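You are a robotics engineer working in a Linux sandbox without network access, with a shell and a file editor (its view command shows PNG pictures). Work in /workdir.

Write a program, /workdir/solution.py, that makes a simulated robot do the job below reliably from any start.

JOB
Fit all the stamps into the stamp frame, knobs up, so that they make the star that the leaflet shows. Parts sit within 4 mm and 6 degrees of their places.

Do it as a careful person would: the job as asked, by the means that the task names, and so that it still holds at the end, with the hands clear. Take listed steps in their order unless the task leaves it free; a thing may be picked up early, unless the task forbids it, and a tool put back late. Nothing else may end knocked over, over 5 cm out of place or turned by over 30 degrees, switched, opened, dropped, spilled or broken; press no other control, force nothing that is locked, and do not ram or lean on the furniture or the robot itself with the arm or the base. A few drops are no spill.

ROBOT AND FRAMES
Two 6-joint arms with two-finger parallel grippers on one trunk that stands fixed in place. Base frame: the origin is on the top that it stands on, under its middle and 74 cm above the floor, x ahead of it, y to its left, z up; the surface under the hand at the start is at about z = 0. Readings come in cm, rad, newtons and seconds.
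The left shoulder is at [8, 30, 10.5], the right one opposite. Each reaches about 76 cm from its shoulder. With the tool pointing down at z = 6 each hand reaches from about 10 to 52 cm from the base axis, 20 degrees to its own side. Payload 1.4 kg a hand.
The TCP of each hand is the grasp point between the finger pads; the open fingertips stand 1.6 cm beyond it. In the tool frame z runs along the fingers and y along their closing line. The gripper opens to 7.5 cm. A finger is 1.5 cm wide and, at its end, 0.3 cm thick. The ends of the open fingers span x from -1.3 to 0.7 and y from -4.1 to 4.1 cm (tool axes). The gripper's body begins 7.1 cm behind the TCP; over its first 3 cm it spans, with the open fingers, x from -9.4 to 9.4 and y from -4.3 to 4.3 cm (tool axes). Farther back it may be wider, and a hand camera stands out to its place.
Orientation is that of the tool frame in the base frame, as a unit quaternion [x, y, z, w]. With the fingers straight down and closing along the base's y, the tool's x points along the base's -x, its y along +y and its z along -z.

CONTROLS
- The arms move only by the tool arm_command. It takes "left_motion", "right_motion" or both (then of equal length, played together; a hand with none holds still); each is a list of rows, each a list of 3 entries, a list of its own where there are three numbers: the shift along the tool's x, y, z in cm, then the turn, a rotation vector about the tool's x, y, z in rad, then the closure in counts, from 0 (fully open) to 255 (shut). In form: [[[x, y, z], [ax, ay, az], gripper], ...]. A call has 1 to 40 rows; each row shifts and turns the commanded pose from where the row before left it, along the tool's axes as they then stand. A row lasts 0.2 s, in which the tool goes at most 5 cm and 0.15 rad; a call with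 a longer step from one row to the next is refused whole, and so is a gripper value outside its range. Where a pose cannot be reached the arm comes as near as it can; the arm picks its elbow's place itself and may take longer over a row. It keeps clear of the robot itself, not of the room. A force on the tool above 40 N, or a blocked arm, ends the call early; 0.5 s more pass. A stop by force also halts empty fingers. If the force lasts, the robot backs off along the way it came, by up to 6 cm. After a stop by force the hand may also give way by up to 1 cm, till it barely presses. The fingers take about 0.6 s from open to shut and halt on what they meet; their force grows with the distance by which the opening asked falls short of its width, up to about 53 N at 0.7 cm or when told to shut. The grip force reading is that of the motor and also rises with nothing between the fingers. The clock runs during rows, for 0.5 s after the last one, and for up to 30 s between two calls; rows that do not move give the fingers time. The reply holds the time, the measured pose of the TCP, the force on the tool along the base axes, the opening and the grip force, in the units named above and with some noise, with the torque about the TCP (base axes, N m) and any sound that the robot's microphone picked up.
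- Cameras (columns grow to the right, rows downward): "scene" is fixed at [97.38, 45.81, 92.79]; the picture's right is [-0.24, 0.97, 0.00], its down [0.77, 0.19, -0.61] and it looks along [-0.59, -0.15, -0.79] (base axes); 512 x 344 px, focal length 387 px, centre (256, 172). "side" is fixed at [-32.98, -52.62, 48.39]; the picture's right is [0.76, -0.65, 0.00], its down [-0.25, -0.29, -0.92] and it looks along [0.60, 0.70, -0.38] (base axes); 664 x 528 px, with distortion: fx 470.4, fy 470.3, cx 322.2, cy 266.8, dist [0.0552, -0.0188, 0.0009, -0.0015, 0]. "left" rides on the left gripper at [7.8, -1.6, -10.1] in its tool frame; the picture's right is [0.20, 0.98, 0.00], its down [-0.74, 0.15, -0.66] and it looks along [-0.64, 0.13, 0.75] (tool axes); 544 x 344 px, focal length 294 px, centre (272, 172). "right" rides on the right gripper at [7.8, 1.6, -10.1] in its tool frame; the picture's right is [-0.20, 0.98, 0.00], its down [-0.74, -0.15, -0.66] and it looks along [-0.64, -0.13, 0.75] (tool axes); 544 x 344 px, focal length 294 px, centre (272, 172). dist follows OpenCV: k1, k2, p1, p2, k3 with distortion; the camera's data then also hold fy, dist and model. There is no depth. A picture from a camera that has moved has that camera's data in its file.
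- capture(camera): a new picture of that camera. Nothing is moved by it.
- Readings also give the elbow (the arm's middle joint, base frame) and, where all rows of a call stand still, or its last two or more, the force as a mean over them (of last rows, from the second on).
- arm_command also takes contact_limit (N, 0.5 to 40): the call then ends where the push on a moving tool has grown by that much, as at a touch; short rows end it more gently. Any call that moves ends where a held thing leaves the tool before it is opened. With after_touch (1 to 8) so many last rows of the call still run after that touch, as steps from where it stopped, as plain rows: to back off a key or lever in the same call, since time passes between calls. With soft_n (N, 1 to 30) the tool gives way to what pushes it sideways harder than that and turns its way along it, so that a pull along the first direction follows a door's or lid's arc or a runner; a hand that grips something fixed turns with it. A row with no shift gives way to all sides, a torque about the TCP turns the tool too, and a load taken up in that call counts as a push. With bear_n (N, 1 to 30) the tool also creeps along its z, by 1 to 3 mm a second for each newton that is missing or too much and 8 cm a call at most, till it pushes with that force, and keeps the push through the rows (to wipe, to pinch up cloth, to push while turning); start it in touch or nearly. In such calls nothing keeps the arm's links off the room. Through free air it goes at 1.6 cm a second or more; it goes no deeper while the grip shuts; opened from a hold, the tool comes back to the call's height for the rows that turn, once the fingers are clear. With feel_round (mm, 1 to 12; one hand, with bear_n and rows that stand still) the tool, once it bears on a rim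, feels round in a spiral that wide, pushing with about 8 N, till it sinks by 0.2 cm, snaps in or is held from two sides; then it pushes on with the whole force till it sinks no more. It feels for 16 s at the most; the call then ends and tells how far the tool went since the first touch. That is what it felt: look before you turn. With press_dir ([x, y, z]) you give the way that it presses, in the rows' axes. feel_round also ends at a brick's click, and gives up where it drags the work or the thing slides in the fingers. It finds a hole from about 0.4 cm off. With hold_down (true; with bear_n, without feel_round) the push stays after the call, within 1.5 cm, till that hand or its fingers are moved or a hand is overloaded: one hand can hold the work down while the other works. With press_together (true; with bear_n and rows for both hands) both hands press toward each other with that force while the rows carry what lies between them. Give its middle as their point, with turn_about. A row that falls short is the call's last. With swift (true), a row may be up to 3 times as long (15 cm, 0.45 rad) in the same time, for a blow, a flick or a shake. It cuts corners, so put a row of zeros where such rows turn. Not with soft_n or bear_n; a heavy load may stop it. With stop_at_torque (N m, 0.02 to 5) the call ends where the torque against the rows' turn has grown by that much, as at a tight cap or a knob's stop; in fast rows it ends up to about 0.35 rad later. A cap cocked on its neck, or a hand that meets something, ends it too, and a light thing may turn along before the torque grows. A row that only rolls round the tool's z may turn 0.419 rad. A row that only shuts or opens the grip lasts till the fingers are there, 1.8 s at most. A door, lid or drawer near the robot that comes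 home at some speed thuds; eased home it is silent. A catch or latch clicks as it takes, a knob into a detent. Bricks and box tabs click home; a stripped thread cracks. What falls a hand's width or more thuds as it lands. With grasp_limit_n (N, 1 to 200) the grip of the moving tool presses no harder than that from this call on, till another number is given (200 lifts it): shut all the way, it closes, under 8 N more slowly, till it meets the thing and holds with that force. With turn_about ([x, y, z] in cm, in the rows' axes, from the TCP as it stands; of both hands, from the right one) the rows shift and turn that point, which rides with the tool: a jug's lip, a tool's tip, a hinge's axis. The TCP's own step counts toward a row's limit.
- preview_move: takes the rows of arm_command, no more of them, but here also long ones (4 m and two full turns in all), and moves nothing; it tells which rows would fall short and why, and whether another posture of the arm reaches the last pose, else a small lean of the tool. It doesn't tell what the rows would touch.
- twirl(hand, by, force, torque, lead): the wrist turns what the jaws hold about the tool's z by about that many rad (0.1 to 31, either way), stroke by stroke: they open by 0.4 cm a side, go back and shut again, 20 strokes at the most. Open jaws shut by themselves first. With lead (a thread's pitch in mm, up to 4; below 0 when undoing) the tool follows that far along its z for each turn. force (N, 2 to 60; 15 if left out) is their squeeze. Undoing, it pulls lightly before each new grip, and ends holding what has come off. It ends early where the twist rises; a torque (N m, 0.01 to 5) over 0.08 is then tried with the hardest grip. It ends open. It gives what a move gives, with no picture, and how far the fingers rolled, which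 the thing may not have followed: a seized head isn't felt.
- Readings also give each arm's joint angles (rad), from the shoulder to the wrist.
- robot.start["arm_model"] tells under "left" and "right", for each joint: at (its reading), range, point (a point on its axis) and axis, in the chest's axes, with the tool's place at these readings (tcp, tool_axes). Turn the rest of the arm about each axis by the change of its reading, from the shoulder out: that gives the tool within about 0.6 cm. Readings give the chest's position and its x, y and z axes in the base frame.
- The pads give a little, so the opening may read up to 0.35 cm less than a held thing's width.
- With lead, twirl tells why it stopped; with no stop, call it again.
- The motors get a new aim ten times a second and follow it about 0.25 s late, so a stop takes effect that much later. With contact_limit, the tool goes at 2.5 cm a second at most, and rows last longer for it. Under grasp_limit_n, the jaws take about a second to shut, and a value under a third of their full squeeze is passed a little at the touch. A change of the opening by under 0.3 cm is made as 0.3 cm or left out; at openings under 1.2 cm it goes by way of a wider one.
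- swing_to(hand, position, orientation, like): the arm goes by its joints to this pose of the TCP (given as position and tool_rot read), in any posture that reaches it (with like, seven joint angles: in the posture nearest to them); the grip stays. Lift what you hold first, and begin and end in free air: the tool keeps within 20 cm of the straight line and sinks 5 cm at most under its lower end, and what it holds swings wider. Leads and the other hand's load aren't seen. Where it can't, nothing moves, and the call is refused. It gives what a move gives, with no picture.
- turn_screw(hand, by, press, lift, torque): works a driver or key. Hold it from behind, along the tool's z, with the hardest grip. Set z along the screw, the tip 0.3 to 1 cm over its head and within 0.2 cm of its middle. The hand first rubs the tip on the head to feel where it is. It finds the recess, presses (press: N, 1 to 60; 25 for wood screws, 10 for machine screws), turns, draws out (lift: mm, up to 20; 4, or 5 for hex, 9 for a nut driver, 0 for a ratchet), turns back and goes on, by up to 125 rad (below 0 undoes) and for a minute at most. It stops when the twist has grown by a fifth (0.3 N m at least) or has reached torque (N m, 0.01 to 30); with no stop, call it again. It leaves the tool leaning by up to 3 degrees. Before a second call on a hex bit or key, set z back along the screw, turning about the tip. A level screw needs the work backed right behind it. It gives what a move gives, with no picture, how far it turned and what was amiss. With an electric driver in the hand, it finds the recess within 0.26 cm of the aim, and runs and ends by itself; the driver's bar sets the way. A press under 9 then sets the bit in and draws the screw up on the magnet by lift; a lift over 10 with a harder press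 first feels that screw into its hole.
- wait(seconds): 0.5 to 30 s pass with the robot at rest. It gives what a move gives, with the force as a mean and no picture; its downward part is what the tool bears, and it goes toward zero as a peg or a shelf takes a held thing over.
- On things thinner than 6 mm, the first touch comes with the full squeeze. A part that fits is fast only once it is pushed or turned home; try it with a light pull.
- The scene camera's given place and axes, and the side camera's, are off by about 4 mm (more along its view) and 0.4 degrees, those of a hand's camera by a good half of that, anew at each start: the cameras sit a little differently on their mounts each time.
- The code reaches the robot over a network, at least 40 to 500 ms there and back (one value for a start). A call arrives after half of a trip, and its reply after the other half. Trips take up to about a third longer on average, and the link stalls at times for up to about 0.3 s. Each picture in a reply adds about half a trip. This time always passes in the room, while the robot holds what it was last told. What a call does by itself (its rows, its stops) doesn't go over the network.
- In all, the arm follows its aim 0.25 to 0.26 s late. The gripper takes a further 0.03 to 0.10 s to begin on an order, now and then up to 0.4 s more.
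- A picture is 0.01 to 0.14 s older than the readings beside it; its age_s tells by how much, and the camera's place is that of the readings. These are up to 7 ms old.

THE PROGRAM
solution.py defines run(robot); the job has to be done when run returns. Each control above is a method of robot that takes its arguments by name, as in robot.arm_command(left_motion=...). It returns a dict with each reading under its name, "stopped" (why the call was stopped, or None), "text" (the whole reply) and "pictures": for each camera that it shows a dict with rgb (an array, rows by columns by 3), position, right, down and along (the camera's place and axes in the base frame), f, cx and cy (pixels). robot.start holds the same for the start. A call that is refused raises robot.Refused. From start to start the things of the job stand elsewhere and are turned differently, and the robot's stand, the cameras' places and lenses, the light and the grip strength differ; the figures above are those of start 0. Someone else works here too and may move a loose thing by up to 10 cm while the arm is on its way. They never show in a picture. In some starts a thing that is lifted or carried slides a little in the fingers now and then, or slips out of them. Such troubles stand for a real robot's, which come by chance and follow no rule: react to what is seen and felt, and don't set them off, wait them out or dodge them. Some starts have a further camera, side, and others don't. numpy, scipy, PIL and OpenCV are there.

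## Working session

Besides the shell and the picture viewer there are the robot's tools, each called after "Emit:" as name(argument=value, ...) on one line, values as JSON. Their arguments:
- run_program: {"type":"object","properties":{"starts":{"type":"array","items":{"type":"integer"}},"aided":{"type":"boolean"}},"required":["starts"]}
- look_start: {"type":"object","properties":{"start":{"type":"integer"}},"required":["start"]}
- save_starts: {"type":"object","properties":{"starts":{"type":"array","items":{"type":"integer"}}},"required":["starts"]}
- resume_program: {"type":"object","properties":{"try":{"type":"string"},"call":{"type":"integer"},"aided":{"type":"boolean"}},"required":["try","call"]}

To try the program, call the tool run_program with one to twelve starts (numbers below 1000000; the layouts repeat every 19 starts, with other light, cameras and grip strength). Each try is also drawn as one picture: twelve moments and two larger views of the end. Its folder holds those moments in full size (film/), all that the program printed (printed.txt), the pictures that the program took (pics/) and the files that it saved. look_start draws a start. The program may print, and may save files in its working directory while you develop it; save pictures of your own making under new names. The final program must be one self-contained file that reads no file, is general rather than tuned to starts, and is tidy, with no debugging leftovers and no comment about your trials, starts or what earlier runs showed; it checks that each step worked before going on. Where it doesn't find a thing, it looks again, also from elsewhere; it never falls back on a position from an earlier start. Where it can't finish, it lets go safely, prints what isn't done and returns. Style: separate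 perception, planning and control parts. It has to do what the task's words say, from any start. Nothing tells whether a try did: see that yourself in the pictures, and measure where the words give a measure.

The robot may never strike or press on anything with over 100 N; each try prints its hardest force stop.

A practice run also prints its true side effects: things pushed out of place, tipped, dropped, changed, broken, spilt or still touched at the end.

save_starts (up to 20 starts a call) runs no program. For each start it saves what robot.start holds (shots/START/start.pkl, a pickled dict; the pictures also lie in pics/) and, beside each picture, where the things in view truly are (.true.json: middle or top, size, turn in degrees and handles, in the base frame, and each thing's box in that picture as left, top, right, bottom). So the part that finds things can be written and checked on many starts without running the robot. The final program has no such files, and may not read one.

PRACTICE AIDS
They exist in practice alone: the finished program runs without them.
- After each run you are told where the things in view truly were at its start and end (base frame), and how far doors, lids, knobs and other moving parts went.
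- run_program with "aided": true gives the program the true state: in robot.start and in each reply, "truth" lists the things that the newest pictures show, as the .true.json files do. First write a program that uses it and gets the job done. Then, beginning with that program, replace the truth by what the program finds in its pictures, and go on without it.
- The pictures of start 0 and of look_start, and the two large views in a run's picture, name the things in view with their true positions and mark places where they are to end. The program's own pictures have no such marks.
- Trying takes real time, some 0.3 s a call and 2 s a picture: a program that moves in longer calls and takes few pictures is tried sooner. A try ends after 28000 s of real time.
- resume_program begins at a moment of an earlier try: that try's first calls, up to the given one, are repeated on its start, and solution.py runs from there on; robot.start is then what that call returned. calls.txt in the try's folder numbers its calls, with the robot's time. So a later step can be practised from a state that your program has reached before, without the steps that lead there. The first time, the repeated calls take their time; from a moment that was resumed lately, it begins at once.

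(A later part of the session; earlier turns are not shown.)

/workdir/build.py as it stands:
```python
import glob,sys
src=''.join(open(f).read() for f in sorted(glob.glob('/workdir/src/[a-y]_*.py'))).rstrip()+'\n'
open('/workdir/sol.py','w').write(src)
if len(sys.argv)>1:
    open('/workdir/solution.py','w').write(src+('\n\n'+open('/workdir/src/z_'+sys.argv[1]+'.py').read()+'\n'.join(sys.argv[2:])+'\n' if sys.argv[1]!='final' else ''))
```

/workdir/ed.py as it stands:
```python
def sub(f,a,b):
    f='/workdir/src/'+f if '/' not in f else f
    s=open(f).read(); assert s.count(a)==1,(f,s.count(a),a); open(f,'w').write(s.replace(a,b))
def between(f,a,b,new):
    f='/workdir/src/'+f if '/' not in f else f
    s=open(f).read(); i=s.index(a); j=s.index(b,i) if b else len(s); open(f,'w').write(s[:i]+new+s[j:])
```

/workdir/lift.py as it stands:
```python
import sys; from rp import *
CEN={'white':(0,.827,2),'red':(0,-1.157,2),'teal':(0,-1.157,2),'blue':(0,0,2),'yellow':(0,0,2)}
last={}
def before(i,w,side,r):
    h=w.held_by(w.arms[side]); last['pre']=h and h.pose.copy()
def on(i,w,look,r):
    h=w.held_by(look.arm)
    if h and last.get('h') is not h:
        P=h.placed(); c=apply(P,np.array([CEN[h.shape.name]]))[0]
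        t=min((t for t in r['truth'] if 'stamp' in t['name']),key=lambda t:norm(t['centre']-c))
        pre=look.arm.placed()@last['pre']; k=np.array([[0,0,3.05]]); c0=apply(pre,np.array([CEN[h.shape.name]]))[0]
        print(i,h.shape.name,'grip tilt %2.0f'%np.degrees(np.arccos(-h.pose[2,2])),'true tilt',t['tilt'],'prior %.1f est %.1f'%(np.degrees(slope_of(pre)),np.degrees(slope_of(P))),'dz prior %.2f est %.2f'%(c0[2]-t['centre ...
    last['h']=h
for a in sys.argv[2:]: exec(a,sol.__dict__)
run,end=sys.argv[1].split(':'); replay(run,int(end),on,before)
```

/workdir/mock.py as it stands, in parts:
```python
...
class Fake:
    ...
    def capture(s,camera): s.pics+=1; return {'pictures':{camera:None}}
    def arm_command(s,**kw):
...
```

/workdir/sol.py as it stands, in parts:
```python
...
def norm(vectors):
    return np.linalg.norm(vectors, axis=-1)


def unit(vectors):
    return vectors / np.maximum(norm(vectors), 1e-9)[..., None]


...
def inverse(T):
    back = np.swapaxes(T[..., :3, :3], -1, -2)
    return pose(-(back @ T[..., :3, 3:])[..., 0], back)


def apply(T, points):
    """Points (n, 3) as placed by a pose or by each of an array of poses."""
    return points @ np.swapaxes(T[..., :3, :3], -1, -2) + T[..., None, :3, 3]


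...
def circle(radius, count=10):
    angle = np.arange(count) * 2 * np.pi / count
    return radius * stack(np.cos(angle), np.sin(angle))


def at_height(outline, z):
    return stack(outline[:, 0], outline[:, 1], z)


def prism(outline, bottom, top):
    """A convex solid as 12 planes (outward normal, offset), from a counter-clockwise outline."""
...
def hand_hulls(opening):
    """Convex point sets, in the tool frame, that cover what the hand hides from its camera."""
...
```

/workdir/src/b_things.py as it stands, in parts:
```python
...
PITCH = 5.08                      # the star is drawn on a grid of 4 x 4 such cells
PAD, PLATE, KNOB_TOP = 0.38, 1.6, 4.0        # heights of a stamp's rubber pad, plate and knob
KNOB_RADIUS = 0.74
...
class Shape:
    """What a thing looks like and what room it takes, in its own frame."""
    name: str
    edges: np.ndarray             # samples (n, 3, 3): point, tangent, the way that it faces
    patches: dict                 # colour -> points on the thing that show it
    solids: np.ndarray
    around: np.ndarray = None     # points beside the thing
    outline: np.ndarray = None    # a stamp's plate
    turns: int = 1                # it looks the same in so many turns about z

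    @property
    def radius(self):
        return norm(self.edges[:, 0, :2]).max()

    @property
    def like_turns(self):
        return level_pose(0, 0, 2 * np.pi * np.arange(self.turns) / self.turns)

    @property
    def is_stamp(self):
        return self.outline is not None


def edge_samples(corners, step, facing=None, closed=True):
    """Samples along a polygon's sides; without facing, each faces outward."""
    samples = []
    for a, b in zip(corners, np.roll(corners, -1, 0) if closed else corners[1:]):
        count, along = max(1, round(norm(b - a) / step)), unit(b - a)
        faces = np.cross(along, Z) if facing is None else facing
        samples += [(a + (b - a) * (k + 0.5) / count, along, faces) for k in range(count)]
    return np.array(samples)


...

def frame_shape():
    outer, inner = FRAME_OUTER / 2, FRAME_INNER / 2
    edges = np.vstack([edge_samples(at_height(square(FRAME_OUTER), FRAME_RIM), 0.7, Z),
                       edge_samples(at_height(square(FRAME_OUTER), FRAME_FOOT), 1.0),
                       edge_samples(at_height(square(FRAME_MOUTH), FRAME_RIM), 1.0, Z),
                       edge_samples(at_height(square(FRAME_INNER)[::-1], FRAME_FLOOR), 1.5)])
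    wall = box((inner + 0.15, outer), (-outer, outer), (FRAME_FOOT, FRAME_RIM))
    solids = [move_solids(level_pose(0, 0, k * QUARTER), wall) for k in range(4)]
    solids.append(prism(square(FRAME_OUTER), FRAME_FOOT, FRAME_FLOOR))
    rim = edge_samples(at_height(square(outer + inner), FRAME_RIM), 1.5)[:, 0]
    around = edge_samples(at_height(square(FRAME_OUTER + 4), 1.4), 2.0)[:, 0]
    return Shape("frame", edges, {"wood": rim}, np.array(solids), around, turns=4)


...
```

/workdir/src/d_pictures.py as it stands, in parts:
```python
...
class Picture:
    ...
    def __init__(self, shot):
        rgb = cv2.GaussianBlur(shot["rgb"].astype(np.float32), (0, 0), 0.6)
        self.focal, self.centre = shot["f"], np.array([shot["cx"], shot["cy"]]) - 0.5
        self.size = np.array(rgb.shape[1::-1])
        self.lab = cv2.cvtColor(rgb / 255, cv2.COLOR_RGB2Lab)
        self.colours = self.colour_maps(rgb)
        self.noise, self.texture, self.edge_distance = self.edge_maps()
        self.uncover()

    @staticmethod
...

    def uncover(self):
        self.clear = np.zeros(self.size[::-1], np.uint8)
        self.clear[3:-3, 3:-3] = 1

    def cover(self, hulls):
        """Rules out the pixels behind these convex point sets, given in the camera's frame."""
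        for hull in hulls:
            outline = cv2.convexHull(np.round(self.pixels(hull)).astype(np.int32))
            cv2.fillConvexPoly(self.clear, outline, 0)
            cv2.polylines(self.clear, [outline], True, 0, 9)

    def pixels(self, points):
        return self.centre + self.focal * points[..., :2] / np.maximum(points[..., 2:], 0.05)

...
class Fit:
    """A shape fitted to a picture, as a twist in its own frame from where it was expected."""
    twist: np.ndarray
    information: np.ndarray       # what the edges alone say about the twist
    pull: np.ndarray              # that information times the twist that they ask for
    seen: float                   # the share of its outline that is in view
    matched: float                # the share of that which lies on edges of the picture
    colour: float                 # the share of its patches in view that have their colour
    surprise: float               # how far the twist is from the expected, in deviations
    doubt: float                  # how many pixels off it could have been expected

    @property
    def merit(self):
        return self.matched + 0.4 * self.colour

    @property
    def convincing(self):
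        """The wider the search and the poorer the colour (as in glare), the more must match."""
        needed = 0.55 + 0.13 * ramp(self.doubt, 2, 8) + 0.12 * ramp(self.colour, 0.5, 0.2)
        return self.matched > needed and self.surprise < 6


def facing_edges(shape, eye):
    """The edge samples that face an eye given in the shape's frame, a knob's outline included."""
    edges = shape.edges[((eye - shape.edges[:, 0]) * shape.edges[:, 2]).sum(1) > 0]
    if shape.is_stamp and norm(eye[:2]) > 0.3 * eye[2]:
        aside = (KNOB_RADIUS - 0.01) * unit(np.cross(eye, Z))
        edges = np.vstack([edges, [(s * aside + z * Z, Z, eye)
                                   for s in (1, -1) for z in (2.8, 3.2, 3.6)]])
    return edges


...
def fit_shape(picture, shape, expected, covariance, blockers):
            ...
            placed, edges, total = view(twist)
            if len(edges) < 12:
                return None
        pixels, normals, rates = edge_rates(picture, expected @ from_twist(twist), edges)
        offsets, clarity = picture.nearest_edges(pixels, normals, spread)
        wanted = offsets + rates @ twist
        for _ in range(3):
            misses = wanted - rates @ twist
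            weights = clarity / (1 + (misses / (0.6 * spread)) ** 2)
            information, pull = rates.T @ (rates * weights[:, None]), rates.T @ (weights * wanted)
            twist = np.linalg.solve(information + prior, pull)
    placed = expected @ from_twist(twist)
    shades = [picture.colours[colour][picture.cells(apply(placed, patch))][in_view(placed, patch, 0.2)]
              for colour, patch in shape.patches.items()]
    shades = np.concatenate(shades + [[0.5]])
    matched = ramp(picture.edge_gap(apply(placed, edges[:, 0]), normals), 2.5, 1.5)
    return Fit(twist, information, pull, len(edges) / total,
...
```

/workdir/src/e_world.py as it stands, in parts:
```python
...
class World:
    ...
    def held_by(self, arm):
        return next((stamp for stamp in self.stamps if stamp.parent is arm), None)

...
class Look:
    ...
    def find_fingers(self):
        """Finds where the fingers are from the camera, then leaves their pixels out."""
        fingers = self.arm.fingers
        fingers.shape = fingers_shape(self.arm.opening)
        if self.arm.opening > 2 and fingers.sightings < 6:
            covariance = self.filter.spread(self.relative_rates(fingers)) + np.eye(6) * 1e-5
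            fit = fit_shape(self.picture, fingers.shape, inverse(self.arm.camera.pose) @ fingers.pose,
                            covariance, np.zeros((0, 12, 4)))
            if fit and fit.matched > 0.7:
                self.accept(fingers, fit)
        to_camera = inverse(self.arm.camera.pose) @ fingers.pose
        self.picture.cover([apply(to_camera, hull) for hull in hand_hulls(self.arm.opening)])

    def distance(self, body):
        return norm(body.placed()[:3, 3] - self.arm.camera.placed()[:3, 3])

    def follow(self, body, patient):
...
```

```bash
cd /workdir && cp solution.py solution_dev_old.py && cat > solution.py <<'E'
import numpy as np
from scipy.spatial.transform import Rotation
def run(robot):
    r=robot.arm_command(right_motion=[[[0,0,0],[0,0,0],255]])
    R=Rotation.from_quat(r['right_tool_rot']).as_matrix()
    def mv(d,n): return robot.arm_command(right_motion=[[(R.T@np.array(d)/n).tolist(),[0,0,0],255]]*n)
    def show(tag,r):
        t=robot.capture(camera='right')['truth']
        y=[x for x in t if x['size'][0]>9 and x['size'][0]<11]; f=[x for x in t if x['name']=='stamp frame']
        print(tag,r['right_position'],r['right_wrist_force'],[(x['centre'],x['yaw'],x['tilt'],x['foot_top_z']) for x in y],[x['centre'] for x in f],r['stopped'])
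    show('start',r)
    for off in ((0,.6),(0,-.9),(0,-.6),(.7,0),(-.8,0)):
        r=mv([off[0],off[1],0],2); show(f'over {off}',r)
        r=mv([0,0,-1.2],4); show('  down1',r)
        r=mv([0,0,-1.2],4); show('  down2',r)
        r=mv([0,0,3.0],4); r=mv([-off[0],-off[1],-.6],2); show('  back',r)
E
```

```text
(no output)
```

Emit:
resume_program(try="007_start10", call=719, aided=true)

```text
start 10: the program ran to its end; ended at 864 s after 47 calls; force stops 0; side effects: qs middle0 is still touched; picture: runs/008_start10/film.png
truly, at the start (base frame, cm): stamp frame middle [31.3, -19.6, 1.3], turned -90.0 degrees; small square stamp middle [20.0, -67.4, 2.0], turned 26.0 degrees; small square stamp middle [46.4, 31.3, 2.0], turned -173.0 degrees; small square stamp middle [38.9, -70.3, 2.0], turned 83.0 degrees; small square stamp middle [48.2, 16.2, 2.0], turned -77.0 degrees; large triangle stamp middle [37.7, -53.4, 2.0], turned -65.0 degrees; large triangle stamp middle [11.1, 5.9, 2.0], turned 50.0 degrees; large triangle stamp middle [39.2, -40.6, 2.0], turned 52.0 degrees; large triangle stamp middle [36.7, -0.5, 2.0], turned -92.0 degrees; small triangle stamp middle [28.6, -46.5, 2.0], turned -172.0 degrees; small triangle stamp middle [27.6, 15.7, 2.0], turned 41.0 degrees; small triangle stamp middle [17.0, -37.6, 2.0], turned -147.0 degrees; small triangle stamp middle [38.7, 11.7, 2.0], turned -130.0 degrees; small triangle stamp middle [52.1, -47.0, 2.0], turned -60.0 degrees; small triangle stamp middle [11.4, -51.9, 2.0], turned -179.0 degrees; small triangle stamp middle [44.3, 2.7, 2.0], turned 57.0 degrees
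truly, at the end (base frame, cm): stamp frame middle [31.3, -19.6, 1.3], turned -90.0 degrees; small square stamp middle [23.6, -11.9, 3.6], turned 90.0 degrees; small square stamp middle [39.0, -27.2, 3.6], turned 90.0 degrees; small square stamp middle [39.0, -11.9, 3.6], turned 180.0 degrees; small square stamp middle [23.7, -27.3, 3.6], turned 180.0 degrees; large triangle stamp middle [31.3, -27.3, 3.6], turned 0.0 degrees; large triangle stamp middle [31.3, -11.9, 3.6], turned 180.0 degrees; large triangle stamp middle [39.0, -19.6, 3.6], turned 90.0 degrees; large triangle stamp middle [23.6, -19.4, 3.6], turned -90.0 degrees; small triangle stamp middle [28.8, -27.2, 3.6], turned -89.0 degrees; small triangle stamp middle [39.0, -22.1, 3.6], turned 0.0 degrees; small triangle stamp middle [33.9, -11.8, 3.6], turned 89.0 degrees; small triangle stamp middle [23.6, -16.9, 3.6], turned -179.0 degrees; small triangle stamp middle [28.7, -11.9, 3.6], turned 0.0 degrees; small triangle stamp middle [39.1, -17.0, 3.6], turned -90.0 degrees; small triangle stamp middle [23.4, -22.1, 3.5], turned 90.0 degrees
-19.6, 1.3]] None
  down2 [30.99, -19.49, 6.61] [0.6, 2.1, 12.3] [([31.3, -27.3, 3.6], 0.0, 0, [1.6, 5.6]), ([31.3, -11.9, 3.6], 180.0, 0, [1.6, 5.6]), ([39.0, -19.6, 3.6], 90.0, 0, [1.6, 5.6]), ([23.6, -19.9, 3.6], -90.0, 0, [1.6, 5.6])] [[31.3, -19.6, 1.3]] None
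  back [30.59, -19.45, 7.59] [-0.8, -0.7, -0.2] [([31.3, -27.3, 3.6], 0.0, 0, [1.6, 5.6]), ([31.3, -11.9, 3.6], 180.0, 0, [1.6, 5.6]), ([39.0, -19.6, 3.6], 90.0, 0, [1.6, 5.6]), ([23.6, -19.8, 3.6], -90.0, 0, [1.6, 5.6])] [[31.3, -19.6, 1.3]] None
over (0.7, 0) [30.89, -19.46, 7.24] [-3.7, -1.1, -2.2] [([31.3, -27.3, 3.6], 0.0, 0, [1.6, 5.6]), ([31.3, -11.9, 3.6], 180.0, 0, [1.6, 5.6]), ([39.0, -19.6, 3.6], 90.0, 0, [1.6, 5.6]), ([23.6, -19.8, 3.6], -90.0, 0, [1.6, 5.6])] [[31.3, -19.6, 1.3]] None
  down1 [31.13, -19.34, 6.83] [0.4, 0.5, 4.8] [([31.3, -27.3, 3.6], 0.0, 0, [1.6, 5.6]), ([31.3, -11.9, 3.6], 180.0, 0, [1.6, 5.6]), ([39.0, -19.6, 3.6], 90.0, 0, [1.6, 5.6]), ([23.6, -19.8, 3.6], -90.0, 0, [1.6, 5.6])] [[31.3, -19.6, 1.3]] None
  down2 [31.08, -19.29, 6.53] [0.0, 2.1, 12.6] [([31.3, -27.3, 3.6], 0.0, 0, [1.6, 5.6]), ([31.3, -11.9, 3.6], 180.0, 0, [1.6, 5.6]), ([39.0, -19.6, 3.6], 90.0, 0, [1.6, 5.6]), ([23.6, -19.8, 3.6], -90.0, 0, [1.6, 5.6])] [[31.3, -19.6, 1.3]] None
  back [30.82, -19.26, 7.2] [4.0, 0.9, 1.1] [([31.3, -27.3, 3.6], 0.0, 0, [1.6, 5.6]), ([31.3, -11.9, 3.6], 180.0, 0, [1.6, 5.6]), ([39.0, -19.6, 3.6], 90.0, 0, [1.6, 5.6]), ([23.6, -19.8, 3.6], -90.0, 0, [1.6, 5.6])] [[31.3, -19.6, 1.3]] None
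over (-0.8, 0) [30.25, -19.25, 7.33] [3.5, 0.8, -0.9] [([31.3, -27.3, 3.6], 0.0, 0, [1.6, 5.6]), ([31.3, -11.9, 3.6], 180.0, 0, [1.6, 5.6]), ([39.0, -19.6, 3.6], 90.0, 0, [1.6, 5.6]), ([23.6, -19.8, 3.6], -90.0, 0, [1.6, 5.6])] [[31.3, -19.6, 1.3]] None
  down1 [30.26, -19.19, 6.87] [4.4, 1.1, 5.1] [([31.3, -27.3, 3.6], 0.0, 0, [1.6, 5.6]), ([31.3, -11.9, 3.6], 180.0, 0, [1.6, 5.6]), ([39.0, -19.6, 3.6], 90.0, 0, [1.6, 5.6]), ([23.6, -19.8, 3.6], -90.0, 0, [1.6, 5.6])] [[31.3, -19.6, 1.3]] None
  down2 [30.21, -19.18, 6.78] [1.8, -0.7, 12.9] [([31.3, -27.3, 3.6], 0.0, 0, [1.6, 5.6]), ([31.3, -11.9, 3.6], 180.0, 0, [1.6, 5.6]), ([39.0, -19.6, 3.6], 90.0, 0, [1.6, 5.6]), ([23.6, -19.8, 3.6], -90.0, 0, [1.6, 5.6])] [[31.3, -19.6, 1.3]] None
  back [30.13, -19.26, 7.24] [-4.5, 0.3, -2.0] [([31.3, -27.3, 3.6], 0.0, 0, [1.6, 5.6]), ([31.3, -11.9, 3.6], 180.0, 0, [1.6, 5.6]), ([39.0, -19.6, 3.6], 90.0, 0, [1.6, 5.6]), ([23.6, -19.4, 3.6], -90.0, 0, [1.6, 5.6])] [[31.3, -19.6, 1.3]] None
```

```bash
cd /workdir && sed 's/\[(\[31.3.*(\[23\./ (23./' runs/008_start10/printed.txt | cut -c1-140; ls runs/008_start10/pics | head -30 | tr '\n' ' '; grep -E "^\[(70[2-9]|7[1-3][0-9]) " runs/007_start10/trace.txt | sed 's/ fr.*|//' | cut -c1-150
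```

```text
start [31.02, -19.16, 7.32] [1.8, 0.1, 0.2]  (23.6, -19.9, 3.6], -90.0, 0, [1.6, 5.6])] [[31.3, -19.6, 1.3]] None
over (0, 0.6) [30.74, -18.63, 7.26] [-0.3, -0.7, -0.6]  (23.6, -19.9, 3.6], -90.0, 0, [1.6, 5.6])] [[31.3, -19.6, 1.3]] None
  down1 [30.82, -18.55, 6.87] [2.4, -0.7, 5.1]  (23.6, -19.9, 3.6], -90.0, 0, [1.6, 5.6])] [[31.3, -19.6, 1.3]] None
  down2 [30.83, -18.6, 6.73] [2.2, -1.2, 13.8]  (23.6, -19.9, 3.6], -90.0, 0, [1.6, 5.6])] [[31.3, -19.6, 1.3]] None
  back [30.74, -18.95, 7.47] [0.6, 1.8, 1.8]  (23.6, -19.9, 3.6], -90.0, 0, [1.6, 5.6])] [[31.3, -19.6, 1.3]] None
over (0, -0.9) [30.76, -19.97, 7.11] [4.8, 2.7, 0.7]  (23.6, -19.9, 3.6], -90.0, 0, [1.6, 5.6])] [[31.3, -19.6, 1.3]] None
  down1 [30.79, -20.01, 6.89] [4.5, 1.6, 7.3]  (23.6, -19.9, 3.6], -90.0, 0, [1.6, 5.6])] [[31.3, -19.6, 1.3]] None
  down2 [30.91, -19.95, 6.77] [-0.2, 0.8, 14.2]  (23.6, -19.9, 3.6], -90.0, 0, [1.6, 5.6])] [[31.3, -19.6, 1.3]] None
  back [30.45, -19.42, 7.36] [0.6, -1.5, -0.8]  (23.6, -19.9, 3.6], -90.0, 0, [1.6, 5.6])] [[31.3, -19.6, 1.3]] None
over (0, -0.6) [30.61, -19.72, 7.35] [0.8, 2.4, 0.8]  (23.6, -19.9, 3.6], -90.0, 0, [1.6, 5.6])] [[31.3, -19.6, 1.3]] None
  down1 [30.82, -19.61, 6.81] [1.3, 1.4, 4.2]  (23.6, -19.9, 3.6], -90.0, 0, [1.6, 5.6])] [[31.3, -19.6, 1.3]] None
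  down2 [30.99, -19.49, 6.61] [0.6, 2.1, 12.3]  (23.6, -19.9, 3.6], -90.0, 0, [1.6, 5.6])] [[31.3, -19.6, 1.3]] None
  back [30.59, -19.45, 7.59] [-0.8, -0.7, -0.2]  (23.6, -19.8, 3.6], -90.0, 0, [1.6, 5.6])] [[31.3, -19.6, 1.3]] None
over (0.7, 0) [30.89, -19.46, 7.24] [-3.7, -1.1, -2.2]  (23.6, -19.8, 3.6], -90.0, 0, [1.6, 5.6])] [[31.3, -19.6, 1.3]] None
  down1 [31.13, -19.34, 6.83] [0.4, 0.5, 4.8]  (23.6, -19.8, 3.6], -90.0, 0, [1.6, 5.6])] [[31.3, -19.6, 1.3]] None
  down2 [31.08, -19.29, 6.53] [0.0, 2.1, 12.6]  (23.6, -19.8, 3.6], -90.0, 0, [1.6, 5.6])] [[31.3, -19.6, 1.3]] None
  back [30.82, -19.26, 7.2] [4.0, 0.9, 1.1]  (23.6, -19.8, 3.6], -90.0, 0, [1.6, 5.6])] [[31.3, -19.6, 1.3]] None
over (-0.8, 0) [30.25, -19.25, 7.33] [3.5, 0.8, -0.9]  (23.6, -19.8, 3.6], -90.0, 0, [1.6, 5.6])] [[31.3, -19.6, 1.3]] None
  down1 [30.26, -19.19, 6.87] [4.4, 1.1, 5.1]  (23.6, -19.8, 3.6], -90.0, 0, [1.6, 5.6])] [[31.3, -19.6, 1.3]] None
  down2 [30.21, -19.18, 6.78] [1.8, -0.7, 12.9]  (23.6, -19.8, 3.6], -90.0, 0, [1.6, 5.6])] [[31.3, -19.6, 1.3]] None
  back [30.13, -19.26, 7.24] [-4.5, 0.3, -2.0]  (23.6, -19.4, 3.6], -90.0, 0, [1.6, 5.6])] [[31.3, -19.6, 1.3]] None
771_right.json 771_right.png 773_right.json 773_right.png 775_right.json 775_right.png 777_right.json 777_right.png 779_right.json 779_right.png 782_right.json 782_right.png 784_right.json 784_right.png 786_right.json 786_right.png 788_right.json 788_right.png 791_right.json 791_right.png 793_right.json 793_right.png 795_right.json 795_right.png 798_right.json 798_right.png 801_right.json 801_right.png 803_right.json 803_right.png [702 811s 891]   look r [26.78  1.15 10.71] yeH98  yellow#156(27.1,1.4,7.08,5/0.9) [-0.34 -0.05  0.64]
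[702 811s 891] PUT right yellow#156(27.1,1.4,7.08,5/0.9) tilt 10 cost 0.1 -> [0. 0.]
[704 814s 895]   look r [ 28.59 -21.62  11.09]  yellow#156(28.8,-21.6,7.46,-1/4.2) [-0.33 -0.04  0.62]
[708 818s 899]   look r [ 30.53 -20.32   7.23] yeH98 re90 re92 wh91 te88 te88 bl92 re87 wh86 bl91 le90 |  yellow#156(30.9,-20.1,3.66,-1/0.1) [-0.32 -0
[713 822s 905]   look r [ 30.55 -20.22   7.14] re96 yeH98 re94 wh89 te90 te70 bl92 re88 wh90 bl92 le91 |  yellow#156(30.9,-20.0,3.58,-1/0.1) [-0.32 -0
[716 824s 908]   look r [ 30.59 -20.23   7.14] re91 yeH98 re91 wh89 te94 te74 bl91 re87 wh88 bl95 le91 |  yellow#156(30.9,-20.0,3.59,-1/0.1) [-0.32 -0
[719 826s 911]   look r [ 30.62 -20.22   7.12] re93 yeH98 re87 wh89 te92 te72 bl92 re87 wh88 bl95 le91 |  yellow#156(31.0,-20.0,3.57,-1/0.2) [-0.32 -0
[719 826s 911]   steer 0.019 tol 0.06
[721 828s 914]   look r [ 30.51 -20.26   5.65] re96 yeH98 re91 wh88 te85 te79 bl89 re92 wh89 re81 bl89 le98 |  yellow#156(30.9,-20.0,2.08,-1/0.2) [-0.
[726 832s 921]   look r [ 30.49 -20.31   5.24] re98 yeH98 re91 wh88 te85 te79 bl88 re90 wh89 re66 bl92 le98 |  yellow#156(30.8,-20.1,1.67,-1/0.1) [-0.
[729 834s 924]   look r [ 30.56 -20.35   5.26] re96 yeH96 re89 wh87 te94 te83 bl91 re91 wh87 re65 bl96 le98 |  yellow#156(30.9,-20.1,1.69,-1/0.1) [-0.
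[729 834s 924]   steer 0.095 tol 0.07
[730 836s 925]   grip 2.6 2.59
[732 838s 927]   look r [ 28.61 -21.71  11.43]   
[732 838s 927] PLACED yellow off [-0.04  0.04] -0.1 of 17
[734 840s 929]   look r [ 29.92 -22.03  14.1 ]   
[736 844s 932]   look r [ 29.08 -19.4   14.04]   
[737 847s 934] frame#120(31.0,-20.1,0.01,89/0.0)
[737 847s 934] leaflet#114(51.2,-17.9,0.01,5/0.3)
[737 847s 934] blue#72(38.5,-27.7,1.60,-91/0.3)
[737 847s 934] blue#78(23.3,-27.7,1.61,-90/0.1)
[737 847s 934] blue#84(23.4,-12.3,1.61,90/0.2)
[737 847s 934] white#90(30.9,-28.6,1.62,-1/0.3)
[737 847s 934] blue#96(38.7,-12.5,1.60,180/0.4)
[737 847s 934] red#102(27.6,-26.8,1.62,46/0.4)
[737 847s 934] teal#108(37.9,-16.8,1.60,45/0.2)
[737 847s 934] white#126(39.5,-20.2,1.60,90/0.4)
[737 847s 934] red#132(34.4,-13.2,1.60,-136/0.1)
[737 847s 934] teal#138(24.1,-23.6,1.62,-135/0.2)
[737 847s 934] white#144(22.4,-20.3,1.63,-91/0.2)
[737 847s 934] red#150(24.2,-16.6,1.61,-46/0.1)
[737 847s 934] yellow#156(30.9,-20.1,1.61,-1/0.1)
[737 847s 934] red#162(37.8,-23.5,1.58,134/0.0)
[737 847s 934] white#168(31.0,-11.6,1.61,179/0.2)
[737 847s 934] teal#174(34.2,-26.9,1.64,-46/0.2)
[737 847s 934] teal#180(27.7,-13.2,1.61,134/0.1)
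```

```bash
cd /workdir && cat > /tmp/e1.py <<'E'
import sys; sys.path.insert(0,'/workdir')
from ed import *
between('b_things.py','def edge_samples','def frame_shape','''def edge_samples(corners, step, facing=None, closed=True, trust=1.0):
    """Samples along a polygon's sides; without facing, each faces outward."""
    samples = []
    for a, b in zip(corners, np.roll(corners, -1, 0) if closed else corners[1:]):
        count, along = max(1, round(norm(b - a) / step)), unit(b - a)
        faces = trust * (np.cross(along, Z) if facing is None else facing)
        samples += [(a + (b - a) * (k + 0.5) / count, along, faces) for k in range(count)]
    return np.array(samples)


def stamp_shape(colour, outline, turns):
    """The edge between the plate's top and a side in view is blurred by a chamfer and a label."""
    size = norm(outline).max()
    uprights = [(np.r_[corner - 0.06 * unit(corner), z], Z, unit(np.r_[corner, 0]))
                for corner in outline for z in (0.7, 1.0, 1.3)]
    edges = np.vstack([edge_samples(at_height(outline[::-1], PLATE), size / 10),
                       edge_samples(at_height(outline, PLATE + 0.03), size / 10, trust=0.15),
                       edge_samples(at_height(outline, PAD), size / 10, trust=0.6), uprights,
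                       edge_samples(at_height(circle(0.66, 12)[::-1], KNOB_TOP), 1),
                       edge_samples(at_height(circle(0.42), PLATE), 1)])
    face = np.vstack([edge_samples(at_height(outline * scale, PLATE), size / 4)[:, 0]
                      for scale in (0.82, 0.62)])
    rim = edge_samples(at_height(outline, (PAD + PLATE) / 2), size / 3)
    solids = [prism(outline, PAD, PLATE), prism(circle(KNOB_RADIUS + 0.04), NECK, KNOB_TOP)]
    return Shape(colour, edges, {colour: face}, np.array(solids),
                 rim[:, 0] + 1.1 * rim[:, 2], outline, turns)


''')
sub('b_things.py',"PAD, PLATE, KNOB_TOP = 0.38, 1.6, 4.0        # heights of a stamp's rubber pad, plate and knob","PAD, PLATE, NECK, KNOB_TOP = 0.38, 1.6, 2.2, 4.0     # how high the parts of a stamp reach")
sub('b_things.py',"# samples (n, 3, 3): point, tangent, the way that it faces","# samples (n, 3, 3): point, tangent, way faced times its trust")
sub('d_pictures.py',"""(s * aside + z * Z, Z, eye)""","""(s * aside + z * Z, Z, 0.5 * unit(eye))""")
sub('d_pictures.py',"(KNOB_RADIUS - 0.01)","(KNOB_RADIUS - 0.05)")
sub('d_pictures.py',"weights = clarity / (1","weights = clarity * norm(edges[:, 2]) / (1")
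sub('d_pictures.py','''    @property
    def merit(self):
        return self.matched + 0.4 * self.colour

''','')
between('d_pictures.py','    def uncover(self):','    def pixels(','''    def cover(self, hulls, clear=0):
        """Rules out (or in) the pixels behind convex point sets, given in the camera's frame."""
        for hull in hulls:
            outline = cv2.convexHull(np.round(self.pixels(hull)).astype(np.int32))
            cv2.fillConvexPoly(self.clear, outline, clear)
            cv2.polylines(self.clear, [outline], True, clear, 9)

''')
sub('d_pictures.py',"        self.uncover()\n","        self.clear = np.pad(np.ones(self.size[::-1] - 6, np.uint8), 3)\n")
sub('e_world.py','''for hull in hand_hulls(self.arm.opening)])
''','''for hull in hand_hulls(self.arm.opening)])
        if held := self.world.held_by(self.arm):
            knob = np.vstack([at_height(circle(0.3), z) for z in (PLATE - 0.3, KNOB_TOP + 0.5)])
            self.picture.cover([apply(inverse(self.arm.camera.pose) @ held.pose, knob)], 1)
''')
E
python /tmp/e1.py && python build.py && export OMP_NUM_THREADS=1 && (timeout 570 python lift.py 007_start10:740 > c1.txt 2>&1 & timeout 570 python lift.py 007_start3:276 > c2.txt 2>&1; wait); cat c1.txt c2.txt | sed 's/knob.*rot/rot/; s/grip tilt//'
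```

```text
Traceback (most recent call last):
  File "/workdir/lift.py", line 15, in <module>
    run,end=sys.argv[1].split(':'); replay(run,int(end),on,before)
                                    ~~~~~~^^^^^^^^^^^^^^^^^^^^^^^^
  File "/workdir/rp.py", line 21, in replay
    if n=='capture' and kw['camera'] in w.arms: obs(i,kw['camera'],r)
                                                ~~~^^^^^^^^^^^^^^^^^^
  File "/workdir/rp.py", line 8, in obs
    look=w.observe(w.arms[side],r['pictures'][side])
  File "/workdir/sol.py", line 831, in observe
    look.discover(shape)
    ~~~~~~~~~~~~~^^^^^^^
  File "/workdir/sol.py", line 984, in discover
    self.accept(self.enrol(body), fit)
    ~~~~~~~~~~~^^^^^^^^^^^^^^^^^^^^^^^
  File "/workdir/sol.py", line 895, in accept
    fit = self.realign(body, fit)
  File "/workdir/sol.py", line 886, in realign
    better, other = max(trials, key=lambda trial: trial[0].merit if trial[0] else 0)
                    ~~~^^^^^^^^^^^^^^^^^^^^^^^^^^^^^^^^^^^^^^^^^^^^^^^^^^^^^^^^^^^^^
  File "/workdir/sol.py", line 886, in <lambda>
    better, other = max(trials, key=lambda trial: trial[0].merit if trial[0] else 0)
                                                  ^^^^^^^^^^^^^^
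AttributeError: 'Fit' object has no attribute 'merit'
Traceback (most recent call last):
  File "/workdir/lift.py", line 15, in <module>
    run,end=sys.argv[1].split(':'); replay(run,int(end),on,before)
                                    ~~~~~~^^^^^^^^^^^^^^^^^^^^^^^^
  File "/workdir/rp.py", line 21, in replay
    if n=='capture' and kw['camera'] in w.arms: obs(i,kw['camera'],r)
                                                ~~~^^^^^^^^^^^^^^^^^^
  File "/workdir/rp.py", line 8, in obs
    look=w.observe(w.arms[side],r['pictures'][side])
  File "/workdir/sol.py", line 831, in observe
    look.discover(shape)
    ~~~~~~~~~~~~~^^^^^^^
  File "/workdir/sol.py", line 984, in discover
    self.accept(self.enrol(body), fit)
    ~~~~~~~~~~~^^^^^^^^^^^^^^^^^^^^^^^
  File "/workdir/sol.py", line 895, in accept
    fit = self.realign(body, fit)
  File "/workdir/sol.py", line 886, in realign
    better, other = max(trials, key=lambda trial: trial[0].merit if trial[0] else 0)
                    ~~~^^^^^^^^^^^^^^^^^^^^^^^^^^^^^^^^^^^^^^^^^^^^^^^^^^^^^^^^^^^^^
  File "/workdir/sol.py", line 886, in <lambda>
    better, other = max(trials, key=lambda trial: trial[0].merit if trial[0] else 0)
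                                                  ^^^^^^^^^^^^^^
AttributeError: 'Fit' object has no attribute 'merit'
```

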